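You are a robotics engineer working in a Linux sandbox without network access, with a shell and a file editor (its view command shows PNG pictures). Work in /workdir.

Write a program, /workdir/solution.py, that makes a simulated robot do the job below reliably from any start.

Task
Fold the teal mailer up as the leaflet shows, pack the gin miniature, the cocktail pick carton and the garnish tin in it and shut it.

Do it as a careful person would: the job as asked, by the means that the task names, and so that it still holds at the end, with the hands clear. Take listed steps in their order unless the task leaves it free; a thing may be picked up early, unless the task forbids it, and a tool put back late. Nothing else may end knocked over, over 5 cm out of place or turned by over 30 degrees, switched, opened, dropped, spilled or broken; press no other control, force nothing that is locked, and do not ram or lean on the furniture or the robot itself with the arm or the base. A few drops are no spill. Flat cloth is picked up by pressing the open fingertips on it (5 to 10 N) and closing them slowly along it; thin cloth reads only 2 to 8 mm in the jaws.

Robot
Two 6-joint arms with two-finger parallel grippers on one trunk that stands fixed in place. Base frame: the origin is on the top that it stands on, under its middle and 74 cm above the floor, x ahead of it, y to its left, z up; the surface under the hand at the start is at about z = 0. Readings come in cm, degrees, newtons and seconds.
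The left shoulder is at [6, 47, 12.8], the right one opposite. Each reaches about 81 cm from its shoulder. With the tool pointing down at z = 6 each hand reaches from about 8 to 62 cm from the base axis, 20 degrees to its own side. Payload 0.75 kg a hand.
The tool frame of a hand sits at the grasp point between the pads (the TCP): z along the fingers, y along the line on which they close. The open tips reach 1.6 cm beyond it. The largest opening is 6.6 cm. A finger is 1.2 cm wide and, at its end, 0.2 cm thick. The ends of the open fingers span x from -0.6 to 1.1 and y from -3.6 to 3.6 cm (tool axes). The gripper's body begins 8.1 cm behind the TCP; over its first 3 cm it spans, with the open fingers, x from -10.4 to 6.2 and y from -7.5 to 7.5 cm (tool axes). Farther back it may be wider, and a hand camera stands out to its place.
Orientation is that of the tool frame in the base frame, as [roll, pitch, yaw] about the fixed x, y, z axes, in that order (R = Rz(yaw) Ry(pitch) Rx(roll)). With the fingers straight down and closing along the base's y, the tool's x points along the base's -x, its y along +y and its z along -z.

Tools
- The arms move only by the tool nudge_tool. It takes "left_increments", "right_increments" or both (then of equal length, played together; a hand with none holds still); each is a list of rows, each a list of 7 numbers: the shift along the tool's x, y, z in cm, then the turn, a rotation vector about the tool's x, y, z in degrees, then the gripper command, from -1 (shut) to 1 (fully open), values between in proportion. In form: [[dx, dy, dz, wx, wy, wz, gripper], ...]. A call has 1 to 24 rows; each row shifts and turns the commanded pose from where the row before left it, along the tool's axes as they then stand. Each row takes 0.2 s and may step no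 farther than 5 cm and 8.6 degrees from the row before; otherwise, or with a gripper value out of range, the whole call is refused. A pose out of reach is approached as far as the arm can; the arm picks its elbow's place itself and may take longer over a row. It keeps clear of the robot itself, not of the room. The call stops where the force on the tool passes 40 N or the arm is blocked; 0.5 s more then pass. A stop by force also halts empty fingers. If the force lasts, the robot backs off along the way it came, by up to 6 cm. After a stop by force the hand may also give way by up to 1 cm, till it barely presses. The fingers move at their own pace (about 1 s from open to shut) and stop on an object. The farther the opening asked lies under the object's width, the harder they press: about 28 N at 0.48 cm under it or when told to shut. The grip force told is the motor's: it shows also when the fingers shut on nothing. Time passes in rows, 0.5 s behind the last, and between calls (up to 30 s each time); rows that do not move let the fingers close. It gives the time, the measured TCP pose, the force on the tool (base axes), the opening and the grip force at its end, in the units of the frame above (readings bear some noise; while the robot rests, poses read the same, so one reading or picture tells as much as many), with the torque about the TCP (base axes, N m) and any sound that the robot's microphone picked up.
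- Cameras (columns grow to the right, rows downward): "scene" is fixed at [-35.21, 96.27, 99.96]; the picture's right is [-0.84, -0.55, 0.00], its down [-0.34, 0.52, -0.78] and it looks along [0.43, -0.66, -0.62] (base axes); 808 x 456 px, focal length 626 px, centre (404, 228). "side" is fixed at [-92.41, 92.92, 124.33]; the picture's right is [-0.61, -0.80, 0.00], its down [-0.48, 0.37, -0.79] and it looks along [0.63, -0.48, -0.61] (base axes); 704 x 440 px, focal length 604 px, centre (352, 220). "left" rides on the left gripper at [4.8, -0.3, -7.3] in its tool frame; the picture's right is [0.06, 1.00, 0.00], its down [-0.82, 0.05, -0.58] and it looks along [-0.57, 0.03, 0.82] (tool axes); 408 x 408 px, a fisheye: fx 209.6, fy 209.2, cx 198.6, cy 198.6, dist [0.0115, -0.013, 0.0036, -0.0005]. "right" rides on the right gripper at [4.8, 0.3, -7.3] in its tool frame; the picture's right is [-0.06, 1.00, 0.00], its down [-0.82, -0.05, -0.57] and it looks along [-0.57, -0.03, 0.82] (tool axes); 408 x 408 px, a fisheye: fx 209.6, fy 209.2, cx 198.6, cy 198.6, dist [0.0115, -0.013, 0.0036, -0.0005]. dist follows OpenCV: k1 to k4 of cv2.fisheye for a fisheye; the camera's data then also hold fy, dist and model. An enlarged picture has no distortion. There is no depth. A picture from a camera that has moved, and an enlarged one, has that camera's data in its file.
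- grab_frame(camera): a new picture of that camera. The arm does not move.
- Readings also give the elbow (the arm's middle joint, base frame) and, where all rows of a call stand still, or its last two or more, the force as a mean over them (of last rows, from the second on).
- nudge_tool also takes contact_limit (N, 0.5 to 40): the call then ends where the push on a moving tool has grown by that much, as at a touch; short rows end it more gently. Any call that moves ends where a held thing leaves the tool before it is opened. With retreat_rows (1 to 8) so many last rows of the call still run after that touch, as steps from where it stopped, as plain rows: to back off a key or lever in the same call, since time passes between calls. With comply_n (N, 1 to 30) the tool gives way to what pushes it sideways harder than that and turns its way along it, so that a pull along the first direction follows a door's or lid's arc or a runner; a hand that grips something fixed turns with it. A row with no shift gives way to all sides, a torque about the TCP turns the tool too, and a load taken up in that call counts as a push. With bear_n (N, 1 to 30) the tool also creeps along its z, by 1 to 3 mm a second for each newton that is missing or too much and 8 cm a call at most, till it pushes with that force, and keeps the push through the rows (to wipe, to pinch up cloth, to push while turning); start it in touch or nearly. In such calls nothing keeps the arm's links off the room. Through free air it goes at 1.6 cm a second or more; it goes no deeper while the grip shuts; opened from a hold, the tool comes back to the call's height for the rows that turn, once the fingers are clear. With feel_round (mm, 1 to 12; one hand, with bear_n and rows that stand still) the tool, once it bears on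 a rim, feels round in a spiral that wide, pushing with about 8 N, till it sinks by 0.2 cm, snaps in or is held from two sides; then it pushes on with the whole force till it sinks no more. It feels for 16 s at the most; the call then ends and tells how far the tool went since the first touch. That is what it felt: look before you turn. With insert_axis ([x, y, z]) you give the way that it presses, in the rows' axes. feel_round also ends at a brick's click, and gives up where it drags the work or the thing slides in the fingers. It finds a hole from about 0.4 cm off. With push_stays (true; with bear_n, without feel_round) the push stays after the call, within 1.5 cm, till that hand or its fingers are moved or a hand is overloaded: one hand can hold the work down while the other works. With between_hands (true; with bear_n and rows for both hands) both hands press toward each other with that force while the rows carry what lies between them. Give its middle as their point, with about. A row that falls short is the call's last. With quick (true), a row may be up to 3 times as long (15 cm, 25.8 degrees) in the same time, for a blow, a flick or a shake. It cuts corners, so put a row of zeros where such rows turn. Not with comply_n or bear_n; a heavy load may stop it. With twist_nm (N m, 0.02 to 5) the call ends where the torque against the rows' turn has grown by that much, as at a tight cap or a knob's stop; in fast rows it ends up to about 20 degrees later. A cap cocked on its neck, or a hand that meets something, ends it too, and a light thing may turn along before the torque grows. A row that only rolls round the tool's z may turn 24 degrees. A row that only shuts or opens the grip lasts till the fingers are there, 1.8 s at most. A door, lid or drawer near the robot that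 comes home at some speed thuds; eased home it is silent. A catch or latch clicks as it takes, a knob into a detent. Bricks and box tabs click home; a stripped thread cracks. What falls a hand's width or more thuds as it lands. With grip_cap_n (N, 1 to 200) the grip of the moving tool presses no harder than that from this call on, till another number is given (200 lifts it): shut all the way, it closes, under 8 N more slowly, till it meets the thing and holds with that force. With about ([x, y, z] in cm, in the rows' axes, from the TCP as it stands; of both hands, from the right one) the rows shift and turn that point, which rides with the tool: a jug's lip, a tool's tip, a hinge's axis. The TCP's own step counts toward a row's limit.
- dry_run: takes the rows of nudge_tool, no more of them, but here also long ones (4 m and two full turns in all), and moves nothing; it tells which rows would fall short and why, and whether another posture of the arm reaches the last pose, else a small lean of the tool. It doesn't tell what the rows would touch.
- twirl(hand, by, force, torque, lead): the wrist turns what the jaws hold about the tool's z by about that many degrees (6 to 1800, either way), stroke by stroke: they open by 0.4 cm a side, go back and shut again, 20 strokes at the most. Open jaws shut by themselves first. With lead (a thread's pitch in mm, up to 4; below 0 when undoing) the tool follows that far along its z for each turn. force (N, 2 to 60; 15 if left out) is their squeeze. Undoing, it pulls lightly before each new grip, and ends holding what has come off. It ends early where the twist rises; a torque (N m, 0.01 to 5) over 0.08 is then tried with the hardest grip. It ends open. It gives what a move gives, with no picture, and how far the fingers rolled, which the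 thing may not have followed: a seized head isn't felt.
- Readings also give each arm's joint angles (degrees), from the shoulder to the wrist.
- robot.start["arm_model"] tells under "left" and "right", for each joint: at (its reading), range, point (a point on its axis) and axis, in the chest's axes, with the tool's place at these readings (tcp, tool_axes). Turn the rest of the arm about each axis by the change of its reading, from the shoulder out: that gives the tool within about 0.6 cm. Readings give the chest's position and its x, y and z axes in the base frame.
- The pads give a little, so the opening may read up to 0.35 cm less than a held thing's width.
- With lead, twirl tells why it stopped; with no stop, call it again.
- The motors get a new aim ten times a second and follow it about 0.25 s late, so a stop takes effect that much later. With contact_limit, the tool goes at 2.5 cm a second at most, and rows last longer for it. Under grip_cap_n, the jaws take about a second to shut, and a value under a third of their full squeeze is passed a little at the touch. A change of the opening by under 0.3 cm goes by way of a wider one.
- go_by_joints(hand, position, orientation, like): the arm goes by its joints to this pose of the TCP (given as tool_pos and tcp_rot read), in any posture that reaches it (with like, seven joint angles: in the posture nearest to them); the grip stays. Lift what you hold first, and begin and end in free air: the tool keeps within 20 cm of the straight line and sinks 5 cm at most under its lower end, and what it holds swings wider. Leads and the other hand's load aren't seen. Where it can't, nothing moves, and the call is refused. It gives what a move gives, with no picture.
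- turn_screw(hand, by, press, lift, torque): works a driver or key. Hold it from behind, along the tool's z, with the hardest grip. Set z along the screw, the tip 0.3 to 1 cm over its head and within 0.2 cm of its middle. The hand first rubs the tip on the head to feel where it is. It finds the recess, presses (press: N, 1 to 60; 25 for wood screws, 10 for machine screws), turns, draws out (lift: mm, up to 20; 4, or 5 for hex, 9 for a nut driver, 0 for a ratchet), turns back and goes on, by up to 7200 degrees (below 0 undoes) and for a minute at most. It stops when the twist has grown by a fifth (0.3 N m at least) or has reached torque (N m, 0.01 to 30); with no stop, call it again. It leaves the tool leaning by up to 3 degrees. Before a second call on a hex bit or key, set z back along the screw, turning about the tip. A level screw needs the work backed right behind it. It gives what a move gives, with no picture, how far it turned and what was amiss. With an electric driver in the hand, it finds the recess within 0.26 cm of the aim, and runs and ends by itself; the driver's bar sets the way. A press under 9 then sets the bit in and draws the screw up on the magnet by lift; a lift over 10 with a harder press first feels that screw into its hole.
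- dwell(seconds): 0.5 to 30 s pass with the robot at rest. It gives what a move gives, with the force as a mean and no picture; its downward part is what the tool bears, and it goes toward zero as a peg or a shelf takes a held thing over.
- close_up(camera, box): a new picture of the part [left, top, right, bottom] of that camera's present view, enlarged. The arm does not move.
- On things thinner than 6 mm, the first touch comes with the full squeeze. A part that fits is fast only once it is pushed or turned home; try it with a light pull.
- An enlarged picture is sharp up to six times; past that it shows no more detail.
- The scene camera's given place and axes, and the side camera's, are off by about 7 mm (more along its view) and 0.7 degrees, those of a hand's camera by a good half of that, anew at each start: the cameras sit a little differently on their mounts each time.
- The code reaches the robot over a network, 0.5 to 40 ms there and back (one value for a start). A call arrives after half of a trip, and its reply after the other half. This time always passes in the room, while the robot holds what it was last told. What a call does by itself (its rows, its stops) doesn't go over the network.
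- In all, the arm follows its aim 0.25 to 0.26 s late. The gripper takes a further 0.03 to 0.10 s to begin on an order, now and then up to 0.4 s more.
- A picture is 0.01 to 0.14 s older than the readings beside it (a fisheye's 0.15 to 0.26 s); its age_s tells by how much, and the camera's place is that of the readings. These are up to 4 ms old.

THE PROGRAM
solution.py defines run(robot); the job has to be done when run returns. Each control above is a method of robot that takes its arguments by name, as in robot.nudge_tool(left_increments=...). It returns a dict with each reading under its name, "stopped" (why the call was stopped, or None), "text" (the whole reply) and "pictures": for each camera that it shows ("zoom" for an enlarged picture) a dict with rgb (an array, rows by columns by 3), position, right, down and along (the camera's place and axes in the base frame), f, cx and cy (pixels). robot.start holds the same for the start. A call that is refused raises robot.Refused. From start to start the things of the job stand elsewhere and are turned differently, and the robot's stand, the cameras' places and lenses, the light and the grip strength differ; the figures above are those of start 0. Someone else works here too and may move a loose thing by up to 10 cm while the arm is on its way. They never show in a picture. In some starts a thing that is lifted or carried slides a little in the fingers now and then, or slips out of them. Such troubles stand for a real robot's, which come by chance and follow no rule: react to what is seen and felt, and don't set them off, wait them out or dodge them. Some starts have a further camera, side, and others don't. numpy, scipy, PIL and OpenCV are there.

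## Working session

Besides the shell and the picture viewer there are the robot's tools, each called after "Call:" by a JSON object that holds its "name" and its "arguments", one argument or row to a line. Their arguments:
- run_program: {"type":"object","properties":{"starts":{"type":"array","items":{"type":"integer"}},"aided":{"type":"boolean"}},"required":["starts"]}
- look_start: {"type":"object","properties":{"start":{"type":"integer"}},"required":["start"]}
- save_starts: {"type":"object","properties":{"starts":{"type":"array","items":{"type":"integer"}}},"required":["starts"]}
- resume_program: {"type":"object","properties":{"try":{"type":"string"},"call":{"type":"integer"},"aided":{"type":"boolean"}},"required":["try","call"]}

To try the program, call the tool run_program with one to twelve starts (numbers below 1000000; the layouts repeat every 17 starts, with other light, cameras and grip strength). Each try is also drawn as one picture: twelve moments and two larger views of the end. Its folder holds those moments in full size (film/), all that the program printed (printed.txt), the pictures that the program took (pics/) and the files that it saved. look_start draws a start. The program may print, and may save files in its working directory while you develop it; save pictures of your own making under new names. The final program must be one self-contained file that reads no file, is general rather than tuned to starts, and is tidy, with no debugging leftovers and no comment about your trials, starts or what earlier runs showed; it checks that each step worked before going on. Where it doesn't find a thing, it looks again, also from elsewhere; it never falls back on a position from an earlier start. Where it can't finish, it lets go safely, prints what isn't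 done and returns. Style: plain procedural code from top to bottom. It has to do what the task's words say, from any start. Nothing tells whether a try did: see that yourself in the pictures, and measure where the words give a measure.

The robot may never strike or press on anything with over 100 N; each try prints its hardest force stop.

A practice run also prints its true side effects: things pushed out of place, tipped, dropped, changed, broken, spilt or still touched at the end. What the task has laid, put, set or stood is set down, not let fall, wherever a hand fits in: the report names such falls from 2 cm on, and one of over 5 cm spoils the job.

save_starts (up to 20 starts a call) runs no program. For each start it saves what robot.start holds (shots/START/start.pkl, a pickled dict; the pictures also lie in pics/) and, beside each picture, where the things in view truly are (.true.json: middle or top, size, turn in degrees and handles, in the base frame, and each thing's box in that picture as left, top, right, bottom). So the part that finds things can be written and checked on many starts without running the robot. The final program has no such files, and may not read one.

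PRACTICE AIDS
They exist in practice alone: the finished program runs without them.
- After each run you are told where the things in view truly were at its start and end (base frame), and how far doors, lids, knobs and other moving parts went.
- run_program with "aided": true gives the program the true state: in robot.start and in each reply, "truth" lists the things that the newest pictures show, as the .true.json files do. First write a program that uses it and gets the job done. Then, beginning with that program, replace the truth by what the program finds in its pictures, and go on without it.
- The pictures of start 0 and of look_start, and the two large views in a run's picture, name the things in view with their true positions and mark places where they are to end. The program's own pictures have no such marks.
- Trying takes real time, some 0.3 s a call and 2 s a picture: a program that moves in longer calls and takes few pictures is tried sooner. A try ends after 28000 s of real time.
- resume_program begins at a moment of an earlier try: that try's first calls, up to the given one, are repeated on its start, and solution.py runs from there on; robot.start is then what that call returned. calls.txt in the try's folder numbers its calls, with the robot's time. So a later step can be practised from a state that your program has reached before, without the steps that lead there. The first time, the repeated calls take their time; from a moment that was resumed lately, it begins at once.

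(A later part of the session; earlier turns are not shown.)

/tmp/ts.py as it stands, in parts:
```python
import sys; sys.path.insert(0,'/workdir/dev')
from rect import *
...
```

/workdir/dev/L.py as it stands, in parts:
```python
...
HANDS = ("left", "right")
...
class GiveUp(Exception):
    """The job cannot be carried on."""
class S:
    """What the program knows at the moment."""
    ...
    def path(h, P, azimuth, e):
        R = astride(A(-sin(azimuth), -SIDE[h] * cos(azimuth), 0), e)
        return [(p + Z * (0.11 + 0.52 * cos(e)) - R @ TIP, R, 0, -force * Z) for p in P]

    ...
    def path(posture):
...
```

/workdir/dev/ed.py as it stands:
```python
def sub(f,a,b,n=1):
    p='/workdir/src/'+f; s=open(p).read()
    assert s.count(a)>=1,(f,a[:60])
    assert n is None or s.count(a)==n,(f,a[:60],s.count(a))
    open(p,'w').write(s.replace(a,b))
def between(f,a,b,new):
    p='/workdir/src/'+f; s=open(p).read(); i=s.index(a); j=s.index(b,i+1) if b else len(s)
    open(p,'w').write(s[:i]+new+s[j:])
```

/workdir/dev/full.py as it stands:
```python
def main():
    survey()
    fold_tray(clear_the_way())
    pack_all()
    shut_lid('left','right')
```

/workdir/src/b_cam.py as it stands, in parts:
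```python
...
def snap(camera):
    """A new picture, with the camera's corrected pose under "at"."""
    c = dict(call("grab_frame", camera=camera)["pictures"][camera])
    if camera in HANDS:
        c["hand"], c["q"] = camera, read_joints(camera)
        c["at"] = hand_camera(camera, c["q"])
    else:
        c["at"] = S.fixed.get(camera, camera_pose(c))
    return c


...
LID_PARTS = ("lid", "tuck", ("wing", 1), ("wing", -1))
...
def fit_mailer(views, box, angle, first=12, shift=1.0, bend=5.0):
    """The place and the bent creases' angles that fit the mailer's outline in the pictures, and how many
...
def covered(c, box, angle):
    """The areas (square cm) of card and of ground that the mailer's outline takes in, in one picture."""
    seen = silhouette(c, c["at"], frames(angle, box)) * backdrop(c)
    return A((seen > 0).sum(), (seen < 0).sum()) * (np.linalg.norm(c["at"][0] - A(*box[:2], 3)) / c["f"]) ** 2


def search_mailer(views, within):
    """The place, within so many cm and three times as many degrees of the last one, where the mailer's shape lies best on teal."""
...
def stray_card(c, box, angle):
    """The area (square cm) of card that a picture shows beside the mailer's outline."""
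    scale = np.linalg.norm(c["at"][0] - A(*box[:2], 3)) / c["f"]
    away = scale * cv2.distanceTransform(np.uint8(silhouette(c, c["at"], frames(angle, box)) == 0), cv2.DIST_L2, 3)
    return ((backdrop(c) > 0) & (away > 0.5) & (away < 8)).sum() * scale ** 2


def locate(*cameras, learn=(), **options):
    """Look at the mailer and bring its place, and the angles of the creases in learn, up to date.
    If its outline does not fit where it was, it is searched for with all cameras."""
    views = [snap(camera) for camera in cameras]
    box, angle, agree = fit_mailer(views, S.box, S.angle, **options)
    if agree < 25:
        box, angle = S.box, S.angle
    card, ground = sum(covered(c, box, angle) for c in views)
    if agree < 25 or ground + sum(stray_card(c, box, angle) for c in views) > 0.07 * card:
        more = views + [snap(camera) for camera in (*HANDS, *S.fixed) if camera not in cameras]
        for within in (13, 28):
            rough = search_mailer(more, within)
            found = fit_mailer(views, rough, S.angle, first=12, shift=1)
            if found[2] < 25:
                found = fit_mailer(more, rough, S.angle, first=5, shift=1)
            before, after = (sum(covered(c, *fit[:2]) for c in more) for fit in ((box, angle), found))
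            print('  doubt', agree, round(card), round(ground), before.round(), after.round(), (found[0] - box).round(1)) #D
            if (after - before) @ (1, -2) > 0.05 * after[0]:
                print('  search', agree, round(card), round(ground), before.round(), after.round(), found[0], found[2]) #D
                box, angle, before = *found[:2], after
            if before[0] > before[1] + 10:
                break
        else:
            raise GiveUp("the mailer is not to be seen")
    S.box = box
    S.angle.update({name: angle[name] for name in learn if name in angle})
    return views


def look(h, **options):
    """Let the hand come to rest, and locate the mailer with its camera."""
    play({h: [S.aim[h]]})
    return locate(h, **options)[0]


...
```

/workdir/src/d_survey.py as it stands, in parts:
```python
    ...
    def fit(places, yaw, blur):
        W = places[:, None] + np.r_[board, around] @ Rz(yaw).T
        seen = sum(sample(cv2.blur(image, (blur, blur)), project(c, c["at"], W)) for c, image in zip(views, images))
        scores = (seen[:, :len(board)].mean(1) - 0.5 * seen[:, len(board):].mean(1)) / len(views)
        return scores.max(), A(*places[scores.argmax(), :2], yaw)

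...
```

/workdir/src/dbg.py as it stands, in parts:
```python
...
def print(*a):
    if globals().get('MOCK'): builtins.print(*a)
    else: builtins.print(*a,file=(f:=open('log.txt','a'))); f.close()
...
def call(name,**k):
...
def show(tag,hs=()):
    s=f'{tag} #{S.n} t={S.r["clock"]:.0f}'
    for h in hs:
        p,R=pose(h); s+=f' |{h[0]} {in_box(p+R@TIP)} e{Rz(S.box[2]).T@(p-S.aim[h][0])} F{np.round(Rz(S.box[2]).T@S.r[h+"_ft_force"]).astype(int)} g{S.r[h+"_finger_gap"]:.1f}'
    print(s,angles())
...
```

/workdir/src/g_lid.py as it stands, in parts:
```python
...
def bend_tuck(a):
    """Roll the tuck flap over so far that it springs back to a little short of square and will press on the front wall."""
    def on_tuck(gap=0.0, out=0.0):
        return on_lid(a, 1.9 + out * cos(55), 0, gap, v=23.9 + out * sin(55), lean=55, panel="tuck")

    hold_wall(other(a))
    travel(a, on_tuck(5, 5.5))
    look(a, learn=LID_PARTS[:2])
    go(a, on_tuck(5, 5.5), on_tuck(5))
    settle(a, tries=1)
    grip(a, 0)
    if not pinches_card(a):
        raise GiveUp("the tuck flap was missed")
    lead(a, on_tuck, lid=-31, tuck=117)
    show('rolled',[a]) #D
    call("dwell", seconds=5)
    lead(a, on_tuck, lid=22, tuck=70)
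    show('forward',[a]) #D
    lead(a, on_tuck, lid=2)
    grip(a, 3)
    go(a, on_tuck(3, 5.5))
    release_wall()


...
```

```bash
cd /workdir; cat > /tmp/e1.py <<'EOF'
import sys; sys.path.insert(0,'/workdir/dev')
from ed import *
between('b_cam.py','def locate(','def look(h','''def searched(views, box, angle):
    """The mailer's place and shape after a search with all cameras: as given, unless they agree on a better place."""
    every = views + [snap(camera) for camera in (*HANDS, *S.fixed) if camera not in [c["name"] for c in views]]
    for within in (13, 28):
        rough = search_mailer(every, within)
        found = fit_mailer(views, rough, S.angle)
        if found[2] < 25:
            found = fit_mailer(every, rough, S.angle, first=5)
        before, after = (np.array([covered(c, *fit[:2]) for c in every]) for fit in ((box, angle), found))
        gains, clear = (after - before) @ (1, -2), 0.05 * after[:, 0].sum()
        print('  doubt', before.sum(0).round(), after.sum(0).round(), gains.round(), (found[0] - box).round(1)) #D
        if gains.sum() > clear and gains.min() > -clear and np.sort(gains)[-2] > 0:
            print('  search', found[0], found[2]) #D
            box, angle, before = *found[:2], after
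        if before.sum(0) @ (1, -1) > 10:
            return box, angle
    raise GiveUp("the mailer is not to be seen")


def locate(*cameras, learn=(), search=True, **options):
    """Look at the mailer and bring its place, and the angles of the creases in learn, up to date.
    If its outline does not fit where it was, it is searched for."""
    views = [snap(camera) for camera in cameras]
    box, angle, agree = fit_mailer(views, S.box, S.angle, **options)
    if agree < 25:
        box, angle = S.box, S.angle
    card, ground = sum(covered(c, box, angle) for c in views)
    if search and (agree < 25 or ground + sum(stray_card(c, box, angle) for c in views) > 0.07 * card):
        box, angle = searched(views, box, angle)
    S.box = box
    S.angle.update({name: angle[name] for name in learn if name in angle})
    return views


''')
sub('b_cam.py','''    c = dict(call("grab_frame", camera=camera)["pictures"][camera])
''','''    c = dict(call("grab_frame", camera=camera)["pictures"][camera], name=camera)
''')
sub('g_lid.py','''    look(a, learn=LID_PARTS[:2])
    show('leaning',[a]) #D''','''    look(a, learn=LID_PARTS[:2], search=False)
    show('leaning',[a]) #D''')
sub('g_lid.py','''    look(a, learn=LID_PARTS[:2])
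    show('stop',[b]) #D''','''    look(a, learn=LID_PARTS[:2], search=False)
    show('stop',[b]) #D''')
EOF
python3 /tmp/e1.py; grep -n '"hand"' src/*.py; cat src/d_survey.py src/dbg.py; cat /tmp/ts.py
```

```text
src/b_cam.py:50:        c["hand"], c["q"] = camera, read_joints(camera)
src/b_cam.py:366:    tips = {h: fingertip_corners([c for c in views if c["hand"] == h]) for h in HANDS}
src/b_cam.py:377:        out = [edge_errors(c, hand_camera(c["hand"], c["q"], offset[c["hand"]], mount[c["hand"]]), F, c["found"])
src/b_cam.py:381:                lens = next(c for c in views if c["hand"] == h)
src/d_survey.py:91:    if min(sum(c["hand"] == h for c in views) for h in HANDS) < 3:
src/d_survey.py:95:        c["at"] = hand_camera(c["hand"], c["q"])


# ---------------------------------------------------------------- finding the blank

GRID = 0.5
LOOKOUTS = ((65, 24, 30), (110, 38, 30), (20, 22, 22), (40, 30, 48))


def from_above(c, image, centre, half, z=0.0):
    """An image of the camera c laid out on the level z: rows along x, columns along y; zero where it is not seen."""
    x, y = (centre[i] + np.arange(-half, half + 0.01, GRID) for i in (0, 1))
    P = np.stack(np.broadcast_arrays(x[:, None], y[None, :], z), -1)
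    ahead = unit_rows(P - c["at"][0]) @ c["at"][1][:, 2] > 0.35
    return sample(image, project(c, c["at"], P)) * ahead


def blank_pattern(yaw):
    """The flat blank from above: 1 on the card, -1 on a band round it."""
    n = int(31 / GRID)
    card = np.zeros((2 * n + 1, 2 * n + 1), np.uint8)
    for *_, outline in PANELS.values():
        corners = (np.asarray(outline, float) @ Rz(yaw)[:2, :2].T / GRID + n)[:, ::-1]
        cv2.fillPoly(card, [np.round(8 * corners).astype(np.int32)], 1, shift=3)
    return np.float32((2.0 * card - cv2.dilate(card, np.ones((11, 11), np.uint8))) / card.sum())


def match_blank(c, centre, within, yaws):
    """How well, and where, the flat blank's shape fits the picture best."""
    teal = teal_score(c)
    top = from_above(c, np.float32(teal > 14) - np.float32(teal < -12), centre, within + 31).astype(np.float32)
    best = (-9, None)
    for yaw in yaws:
        _, score, _, (j, i) = cv2.minMaxLoc(cv2.matchTemplate(top, blank_pattern(yaw), cv2.TM_CCORR))
        if score > best[0]:
            best = (score, A(centre[0] - within + i * GRID, centre[1] - within + j * GRID, wrap(yaw)))
    return best


def lookout(h, azimuth=65, x=24, y=30):
    """A high place beside the work, the camera turned to the middle by azimuth."""
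    return A(x, y * SIDE[h], 31), Rz(-azimuth * SIDE[h]) @ DOWN, OPEN, NO_FORCE


def park(*hands):
    for h in hands:
        if np.linalg.norm(S.aim[h][0] - lookout(h)[0]) > 0.5:
            travel(h, lookout(h))


def find_blank():
    S.box = A(99, 0, 0)
    for where in LOOKOUTS:
        play({h: swing_route(h, lookout(h, *where)) for h in HANDS})
        views = [snap(camera) for camera in ("left", "right", "scene")]
        score, S.box = max((match_blank(c, (20, 0), 45, range(0, 360, 5)) for c in views), key=lambda m: m[0])
        if score > 0.7:
            return
    raise GiveUp("the flat mailer was not found")


def study_blank(c):
    """Find the blank's edges in a picture from a camera whose pose is only roughly known."""
    score, box = match_blank(c, S.box, 8, S.box[2] + np.arange(-14, 15, 2))
    if score < 0.3:
        return False
    turn = Rz(S.box[2] - box[2])
    c["at"] = A(*S.box[:2], 0) + turn @ (c["at"][0] - A(*box[:2], 0)), turn @ c["at"][1]
    aligned = align_camera(c, S.box, 12)
    if aligned:
        c["at"], c["found"] = aligned
    return bool(aligned)


def calibrate_arms():
    """Let each hand look at the blank from several sides, and learn from that where hands and cameras truly are.
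    Returns the pictures, or none if too few show the blank well."""
    views, S.fixed = [], {}
    for h in HANDS:
        p = at_box(0, 2, 13)
        d = unit((p - shoulder(h)) * [1, 1, 0])
        across = np.cross(Z, d)
        for back, tilt, azimuth, roll in ((6, 0, 0, 0), (8, 35, 90, 70), (2, 35, 0, 30), (8, 35, 270, -70), (12, 25, 180, -20)):
            R = rv((across * cos(azimuth) + d * sin(azimuth)) * -tilt) @ tool(-Z, Rz(roll) @ across)
            places = [(p - d * (back + more), R, OPEN, NO_FORCE) for more in range(0, 40, 2)]
            travel(h, choose(h, lambda w: [w], places, enough=12)[0])
            play({h: [S.aim[h]]})
            c = snap(h)
            if study_blank(c):
                views.append(c)
        travel(h, lookout(h))
    if min(sum(c["hand"] == h for c in views) for h in HANDS) < 3:
        return []
    calibrate(views)
    for c in views:
        c["at"] = hand_camera(c["hand"], c["q"])
    for camera in S.fixed_cameras:
        c = snap(camera)
        if study_blank(c):
            S.fixed[camera] = c["at"]
            views.append(c)
    return views


def blank_has_stayed(before, after):
    """Whether the blank lies at the same place in two pictures of a fixed camera."""
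    a, b = (match_blank({**c, "at": after["at"]}, S.box, 12, S.box[2] + np.arange(-40, 41, 2))[1] for c in (before, after))
    print('stayed', a, b) #D
    return np.linalg.norm((a - b)[:2]) < 1.2 and abs(wrap(a[2] - b[2])) < 5


def viewpoint(h, e, distance):
    """A place from which the hand's camera, turned to the hand's own side, sees the whole mailer past the fingers."""
    d = Rz(-S.box[2]) @ Y * -SIDE[h]
    R = tool(d * cos(e) - Z * sin(e), np.cross(d, Z))
    return tip_at(A(0, 3, 3) - distance * R[:, 2], R, OPEN)


def inspect(h, **options):
    """Look at the mailer from its side; once more from a new place if it is not where it was expected."""
    for _ in range(2):
        expected = S.box
        travel(h, choose(h, lambda w: [w], [viewpoint(h, e, d) for d in (17, 21, 14) for e in (62, 72, 52)])[0])
        c = look(h, **options)
        if np.linalg.norm((S.box - expected)[:2]) < 6:
            break
    return c


def check_shape(h, shapes):
    """Look which of the shapes the mailer has now, and note it. True if it is the first."""
    S.angle.update(shapes[0])
    shape = shape_seen([inspect(h)] + [snap(camera) for camera in S.fixed], shapes)
    S.angle.update(shape)
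    show(f'check {"ok" if shape is shapes[0] else shape}') #D
    return shape is shapes[0]


def table_edge(views):
    """The x at which the table ends ahead of the robot; far away if no edge is seen."""
    votes, table = 0, 0
    for c in views:
        kind, value = colours(c), c["rgb"].max(2)
        dark = ~kind["wood"] & ~kind["teal"] & (value < 0.62 * np.median(value[kind["wood"]])) if kind["wood"].any() else 0 * value
        wood, dark = (from_above(c, np.float32(image), (45, 0), 35) for image in (kind["wood"], dark))
        votes = np.maximum(votes, wood[:-8] * wood[2:-6] * wood[3:-5] * dark[4:-4] * dark[5:-3] * dark[8:]).astype(np.float32)
        table = table + wood
    votes = ndi.maximum_filter1d(votes, 3, axis=0).sum(1) + votes.sum(1)
    seen = table.sum(1)
    votes *= [seen[i + 8:i + 20].mean() < 0.4 * seen[max(0, i - 12):i + 1].mean() for i in range(len(votes))]
    print('  edge votes', votes.max() * GRID / 2) #D
    return 10 + GRID * (votes.argmax() + 3.5) if votes.max() * GRID > 16 else 80


def on_leaflet(across, up):
    """Points on a grid over the leaflet's leaning board, from the middle of its foot: x away from the robot."""
    return np.array([(19.3 * k, 21 * t, 26.5 * k) for t in across for k in up])


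def find_leaflet(views):
    """Points all over the leaflet if it stands on the table ahead, else none."""
    board = on_leaflet(np.linspace(-0.96, 0.96, 9), np.linspace(0.02, 0.97, 6))
    around = np.r_[on_leaflet((-1.05, 1.05), np.linspace(0.1, 1, 6)), on_leaflet(np.linspace(-1, 1, 7), (1.05,)),
                   on_leaflet(np.linspace(-1, 1, 12), (0,)) - X]
    images = []
    for c in views:
        kind, value = colours(c), c["rgb"].max(2)
        white = kind["white"] & (value > 0.75 * np.median(value[kind["wood"]] if kind["wood"].any() else value))
        images.append(np.float32(white) - np.float32(kind["wood"]))

    def fit(places, yaw, blur):
        W = places[:, None] + np.r_[board, around] @ Rz(yaw).T
        seen = sum(sample(cv2.blur(image, (blur, blur)), project(c, c["at"], W)) for c, image in zip(views, images))
        scores = (seen[:, :len(board)].mean(1) - 0.5 * seen[:, len(board):].mean(1)) / len(views)
        return scores.max(), A(*places[scores.argmax(), :2], yaw)

    place = A(45, 0, 0)
    for reach, step, blur in (((18, 45, 48), 3, 11), ((4, 4, 8), 1, 5), ((1.5, 1.5, 3), 0.5, 3)):
        x, y, yaws = (place[i] + np.arange(-reach[i], reach[i] + 0.1, step * (1, 1, 2)[i]) for i in range(3))
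        places = np.stack(np.meshgrid(x, y, 0), -1).reshape(-1, 3)
        score, place = max((fit(places, yaw, blur) for yaw in yaws), key=lambda trial: trial[0])
    print('leaflet', round(score, 2), place) #D
    P = on_leaflet(np.linspace(-1, 1, 29), np.linspace(0, 1, 17)) @ Rz(place[2]).T + A(*place[:2], 0)
    return P if score > 0.3 else P[:0]


def leaflet_distance(P):
    return cdist(P, S.leaflet).min(initial=99)


# ---------------- dev helpers
import pickle, time, builtins
def print(*a):
    if globals().get('MOCK'): builtins.print(*a)
    else: builtins.print(*a,file=(f:=open('log.txt','a'))); f.close()
np.set_printoptions(precision=2, suppress=True, linewidth=200)
SHORT={'front wall':'F','back wall':'B','lid':'L','tuck flap':'T'}
for _a in('left','right'):
    for _b,_c in(('front ear','fe'),('back ear','be'),('outer wall','o'),('wall top','t'),('inner wall','i'),('lid wing','w')): SHORT[_a+' '+_b]=_a[0]+_c
_call=call
STATES={}; SEEN=set()
def state(): return pickle.dumps({k:v for k,v in vars(S).items() if not k.startswith('__') and k not in('robot','r','views')})
LOG=[]
def call(name,**k):
    if getattr(S,'n',0): LOG.append((S.n,{h:(ik(h,*S.sent[h],read_joints(h)),read_joints(h),A(*S.r[h+'_ft_force'],*S.r[h+'_moment'])) for h in HANDS}))
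    STATES[getattr(S,'n',0)]=state()
    r=_call(name,**k); S.n=getattr(S,'n',0)+1
    if r.get('stopped'): print('  STOP',S.n,r['stopped'][11:85])
    x=[l for l in r.get('text','').split('\n') if l.strip() and not l.startswith(('clock','left_','right_','stops so far','chest ','left joints','right joints')) and l!=r.get('stopped')]
    if x and name not in('grab_frame','close_up') and not (len(x)==1 and x[0] in SEEN): print('  ',S.n,' / '.join(x)[:420])
    SEEN.update(l for l in x if 'heard' not in l)
    return r
def truth(): return {t['name'].replace('teal mailer ',''):t for t in S.r.get('truth',[]) or []}
def tbox():
    t=truth()['teal mailer']; return A(*t['centre'][:2],t['yaw'])
def angles(all=False):
    T=truth()
    s=' '.join(f'{SHORT[n]}={T[n]["now"]:.0f}' for n in SHORT if n in T and (all or abs(T[n]['now'])>0.6) and (not getattr(S,'tray',0) or SHORT[n] in('B','L','T','lw','rw')))
    m=T.get('teal mailer')
    return s+(f' M{m["centre"]}y{m["yaw"]:.0f}t{m["tilt"]}' if m else '')
def show(tag,hs=()):
    s=f'{tag} #{S.n} t={S.r["clock"]:.0f}'
    for h in hs:
        p,R=pose(h); s+=f' |{h[0]} {in_box(p+R@TIP)} e{Rz(S.box[2]).T@(p-S.aim[h][0])} F{np.round(Rz(S.box[2]).T@S.r[h+"_ft_force"]).astype(int)} g{S.r[h+"_finger_gap"]:.1f}'
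    print(s,angles())
def zoom(cam,P,half):
    c=S.lens[cam]; x,y=project(c,camera_pose(c),P); s=c['f']*half/np.linalg.norm(P-c['position'])
    hh,w=c['shape'][:2]
    return call('close_up',camera=cam,box=[max(0,int(x-s)),max(0,int(y-s)),min(w,int(x+s)),min(hh,int(y+s))])
def dump():
    STATES[S.n]=state(); pickle.dump(STATES,open('states.pkl','wb')); pickle.dump(LOG,open('log.pkl','wb'))
def dev_begin(robot):
    begin(robot); S.n=0
    S.lens={k:{**{a:b for a,b in c.items() if a!='rgb'},'shape':c['rgb'].shape} for k,c in robot.start['pictures'].items()}
def dev_resume(robot,blob):
    import base64,zlib
    for k,v in pickle.loads(zlib.decompress(base64.b64decode(blob))).items(): setattr(S,k,v)
    S.robot=robot; S.r=dict(robot.start); S.clicks=0
    if not hasattr(S,'leaflet'): S.leaflet=np.zeros((0,3)); S.peels=0
def run(robot):
    try:
        if BLOB: dev_resume(robot,BLOB)
        else: dev_begin(robot)
        main()
    except Exception:
        import traceback,sys; print(traceback.format_exc()[-700:]); builtins.print(repr(sys.exc_info()[1])[:100],[f.name for f in traceback.extract_tb(sys.exc_info()[2])][2:])
    dump()
def tipshow(tag,h,finger=0):
    p,R=pose(h); M=Rz(S.box[2]).T; a=S.aim[h]
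    print(tag,f'#{S.n}',in_box(p+R@(TIP+Y*finger*S.r[h+"_finger_gap"]/2)),'e',M@(p-a[0]),'F',np.round(M@S.r[h+"_ft_force"]).astype(int),angles().split(' M')[0])

def expect(**k):
    if globals().get('MOCK'): return
    T={SHORT[n]:t['now'] for n,t in truth().items() if n in SHORT}
    for n,(a,b) in k.items():
        if n in T and not a<=T[n]<=b: raise GiveUp(f'expect {n}={T[n]}')
_choose=choose
def parts(h,q,gap,card):
    P,r=balls(h,q,gap); Q,s=balls(other(h),read_joints(other(h))+S.offset[other(h)],S.aim[other(h)][2])
    D=cdist(P,Q)-r[:,None]-s; C=cdist(P[8:],card).min(1)-r[8:]
    return f'post {(np.linalg.norm(P[:,:2],axis=1)-r).min()-POST_RADIUS-1:.1f} arm {D.min()-1:.1f}{tuple(map(int,np.unravel_index(D.argmin(),D.shape)))} table {(P[8:,2]-r[8:]).min():.1f} card {C.min():.1f}({C.argmin()+8})'
def choose(h,make,options,flips=(0,),enough=15,card=None):
    try: return _choose(h,make,options,flips,enough,card)
    except GiveUp:
        cp=card_points() if card is None else card
        for o in options[:4]:
            for f in flips:
                ws=make(o); i=int(np.argmin([ease(h,[w],f,cp) for w in ws])); q=ik(h,*ws[i][:2],flip=f)
                print('why',o,f,i,None if q is None else (q.round().tolist(),parts(h,q,ws[i][2],cp)))
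        raise

DATA=[]
def keep(c,tag):
    DATA.append((tag,{k:v for k,v in c.items() if k not in('teal','found')},truth(),{h:pose(h) for h in HANDS},S.box.copy(),dict(S.angle))); pickle.dump(DATA,open('data.pkl','wb'))

_snap=snap
def snap(camera):
    import inspect as I
    c=_snap(camera)
    if not globals().get('MOCK'):
        DATA.append((f'{S.n} {camera} '+'<'.join(f.function for f in I.stack(0)[1:6] if f.function not in('<listcomp>','<genexpr>','locate','look','main','run')),dict(c),truth(),{h:pose(h) for h in HANDS},getattr(S,'box',np.zeros(3)).copy(),dict(S.angle)))
    return c
_dump=dump
def dump(): _dump(); pickle.dump(DATA,open('data.pkl','wb'))

def side(tag,s,h=None):
    T=truth(); k='right' if s>0 else 'left'
    a=[T.get(k+' '+n,{}).get('now') for n in('outer wall','wall top','inner wall','front ear','back ear')]
    x=''
    if h: p,R=pose(h); x=f'{in_box(p+R@TIP)} F{np.round(Rz(S.box[2]).T@S.r[h+"_ft_force"]).astype(int)} g{S.r[h+"_finger_gap"]}'
    print(tag,f'#{S.n}',a,T.get('front wall',{}).get('now'),T.get('back wall',{}).get('now'),x,S.clicks)
def why():
    import traceback,sys; print('  FAILED',S.n,sys.exc_info()[1],[f'{f.name}:{f.lineno}' for f in traceback.extract_tb(sys.exc_info()[2])][1:5],angles())

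_travel=travel
def travel(h,w,flip=0):
    try: return _travel(h,w,flip)
    except GiveUp as e:
        if 'clear way' in str(e):
            now=int(read_joints(h)[4]<0); cp=card_points()
            a,b=ik(h,*S.aim[h][:2],flip=now),ik(h,*w[:2],flip=flip)
            for q in joint_line(h,a,b)[::3]+[b]: print('  way',q.round(),round(room(h,q,w[2],cp,True),1),round(np.linalg.norm(chain(h,q)[0][4]-shoulder(h)),1),parts(h,q,w[2],cp))
        raise
import sys; sys.path.insert(0,'/workdir/dev')
from rect import *
from builtins import print
import L,time
L.print=lambda *a:None
rng=np.random.default_rng(int(sys.argv[1])); bad=0; N=0; t0=time.time()
for d in sorted(glob.glob('/workdir/runs/07[12]*'))[int(sys.argv[1])%2::2]:
    D=pickle.load(open(d+'/data.pkl','rb')); St=pickle.load(open(d+'/states.pkl','rb'))
    groups=[]
    for i,e in enumerate(D[:-1]):
        tag=e[0]; n=int(tag.split()[0]); cam=tag.split()[1]
        if cam in HANDS and D[i+1][0].split()[1]=='scene' and int(D[i+1][0].split()[0])==n+1 and ('check_shape' in tag or 'put_in' in tag):
            g=[e,D[i+1]]+([D[i+2]] if i+2<len(D) and D[i+2][0].split()[1]=='side' else []); groups.append(g)
    for gi in rng.permutation(len(groups))[:5]:
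        g=groups[gi]; n=int(g[-1][0].split()[0]); st=pickle.loads(St[min(n+1,max(St))])
        for k,v in st.items(): setattr(S,k,v)
        m=g[0][2].get('teal mailer')
        if not m: continue
        true=A(*m['centre'][:2],m['yaw'])
        if np.linalg.norm((true-S.box)[:2])>1.8: continue
        true=S.box.copy(); pics={e[0].split()[1]:e[1] for e in g}; h=g[0][0].split()[1]
        blank={**pics[h],'rgb':pics[h]['rgb']*0}; [blank.pop(k,None) for k in('teal','colours','backdrop')]
        L.snap=lambda cam: {k:v for k,v in pics.get(cam,blank).items() if k not in('backdrop','colours')}
        a=rng.uniform(0,360); r=rng.uniform(3,10); S.box=true+A(r*cos(a),r*sin(a),rng.uniform(-20,20)); prior=S.box
        try: L.locate(h); err=S.box-true
        except GiveUp: err=A(99,0,0)
        N+=1
        if np.linalg.norm(err[:2])>1.2 or abs(wrap(err[2]))>5: bad+=1; print(d[-4:],g[0][0][:40],(prior-true).round(),err.round(1))
print(bad,'of',N,round(time.time()-t0))
```

```bash
cd /workdir; sed -i 's/c\["hand"\], c\["q"\] = camera, read_joints(camera)/c["q"] = read_joints(camera)/; s/c\["hand"\]/c["name"]/g' src/b_cam.py src/d_survey.py; grep -n '"hand"\|'"'hand'" dev/*.py | head; sed -i "s/L.snap=lambda cam: {k:v for k,v in pics.get(cam,blank).items() if k not in('backdrop','colours')}/L.snap=lambda cam: {**{k:v for k,v in pics.get(cam,blank).items() if k not in('backdrop','colours')},'name':cam}/" /tmp/ts.py /tmp/ts2.py; python3 dev/mk.py dev/full.py; (python3 /tmp/ts2.py 0; python3 /tmp/ts.py 0) > /tmp/o0 2>&1 & (python3 /tmp/ts2.py 1; python3 /tmp/ts.py 1) > /tmp/o1 2>&1; wait; cat /tmp/o0 /tmp/o1; cat dev/mockall.sh
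```

```text
dev/L.py:202:        c["hand"], c["q"] = camera, read_joints(camera)
dev/L.py:513:    tips = {h: fingertip_corners([c for c in views if c["hand"] == h]) for h in HANDS}
dev/L.py:524:        out = [edge_errors(c, hand_camera(c["hand"], c["q"], offset[c["hand"]], mount[c["hand"]]), F, c["found"])
dev/L.py:528:                lens = next(c for c in views if c["hand"] == h)
dev/L.py:924:    if min(sum(c["hand"] == h for c in views) for h in HANDS) < 3:
dev/L.py:928:        c["at"] = hand_camera(c["hand"], c["q"])
dev/b_cam_old.py:50:        c["hand"], c["q"] = camera, read_joints(camera)
dev/b_cam_old.py:176:    tips = {h: fingertip_corners([c for c in views if c["hand"] == h]) for h in HANDS}
dev/b_cam_old.py:186:        out = [edge_errors(c, hand_camera(c["hand"], c["q"], offset[c["hand"]], mount[c["hand"]]), box, c["found"])
dev/b_cam_old.py:190:                lens = next(c for c in views if c["hand"] == h)
2001 378 left put_in<pack<pack_all 3 [ 0.6 -0.3  0.6] new [25.1 -0.8 92.6] [25.3, 0.0, 0.1] 92.0
2003 376 right put_in<pack<pack_all 3 [-0.1  8.5  0.5] new [25.6  8.9 90. ] [26.2, 8.7, 0.1] 90.0
{'inspect<place_blank': '0/23', 'inspect<check_shape': '4/76', 'approach<lift_front_edge': '0/9', 'approach<push_front_over': '0/9', 'approach<take_front_wall': '1/27', 'approach<fold_back_ear': '0/10', 'approach<fold_front_ear': '0/10', 'approach<raise_side': '0/10', 'approach<roll_inner_wall': '0/10', 'put_in<pack': '6/40', 'inspect<shut_lid': '0/4', 'bend_tuck<persist': '0/4', 'close_lid<persist': '5/16'}
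0 of 45 31
2002 330 left put_in<pack<pack_all 3 [ 0.3 -0.6 -0.4] new [25.1  0.8 90.2] [24.8, 1.2, 0.1] 91.0
2004 360 right put_in<pack<pack_all 3 [-1.3  8.   9.8] new [ 24.4   7.7 101.4] [24.4, 7.6, 0.1] 101.0
2004 370 right put_in<pack<pack_all 3 [-1.1  6.  -9.5] new [ 14.5  15.6 126.1] [13.7, 15.1, 0.1] 129.0
2004 388 left approach<take_front_wall<hold_wall 3 [  3.9  -0.1 -59.3] new [ 11.6  17.6 160.7] [12.4, 17.0, 0.1] 133.0
{'inspect<check_shape': '0/87', 'inspect<place_blank': '0/20', 'approach<lift_front_edge': '0/6', 'approach<push_front_over': '0/6', 'approach<take_front_wall': '1/30', 'approach<fold_back_ear': '0/12', 'approach<fold_front_ear': '0/12', 'approach<raise_side': '0/12', 'approach<roll_inner_wall': '1/12', 'put_in<pack': '9/48', 'inspect<shut_lid': '0/5', 'bend_tuck<persist': '1/5', 'close_lid<persist': '5/20'}
0 of 54 35
#!/bin/bash
cd /workdir; for s in "$@"; do echo $s; done | xargs -P2 -I{} sh -c 'OMP_NUM_THREADS=1 python3 dev/mock.py {} > /tmp/mock_{}.txt 2>&1'
for s in "$@"; do echo "== $s: $(grep -v '^ *\^\|^    [a-zA-Z]\|^Traceback' /tmp/mock_$s.txt | sed 's/File "[^"]*", //' | cut -c1-210 | tail -${N:-9})"; done
```

```bash
cd /workdir; N=3 dev/mockall.sh 0 1 2 7 15 11
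```

```text
== 0: plan right (array([24., -4., 90.]), array([31., 12., 90.]), array([26.,  0., 90.])) [2 2 2]
lifter right [24. -4. 90.] [31. 12. 90.] [26.  0. 90.] []
mock ok t= 963 calls 735
== 1: plan right (array([19., -8., 90.]), array([ 28.,  18., 100.]), array([26.,  0., 90.])) [2.  1.8 2. ]
lifter right [19. -8. 90.] [ 28.  18. 100.] [26.  0. 90.] ['gin miniature', 'cocktail pick carton']
mock ok t= 1103 calls 856
== 2: lifter left [28.7   3.08 90.  ] [32.  0. 90.] [26.  0. 90.] ['garnish tin']
mock ok t= 791 calls 602
== 7: lifter left [33.7  10.08 90.  ] [32.  0. 90.] [26.  0. 90.] ['gin miniature', 'garnish tin']
mock ok t= 810 calls 650
== 15: lifter left [28.7   3.08 90.  ] [32.  0. 90.] [26.  0. 90.] ['gin miniature']
mock ok t= 830 calls 608
== 11: lifter right [23.5 -3.  90. ] [32.  0. 90.] [25.5  0.  90. ] ['garnish tin']
mock ok t= 786 calls 622
```

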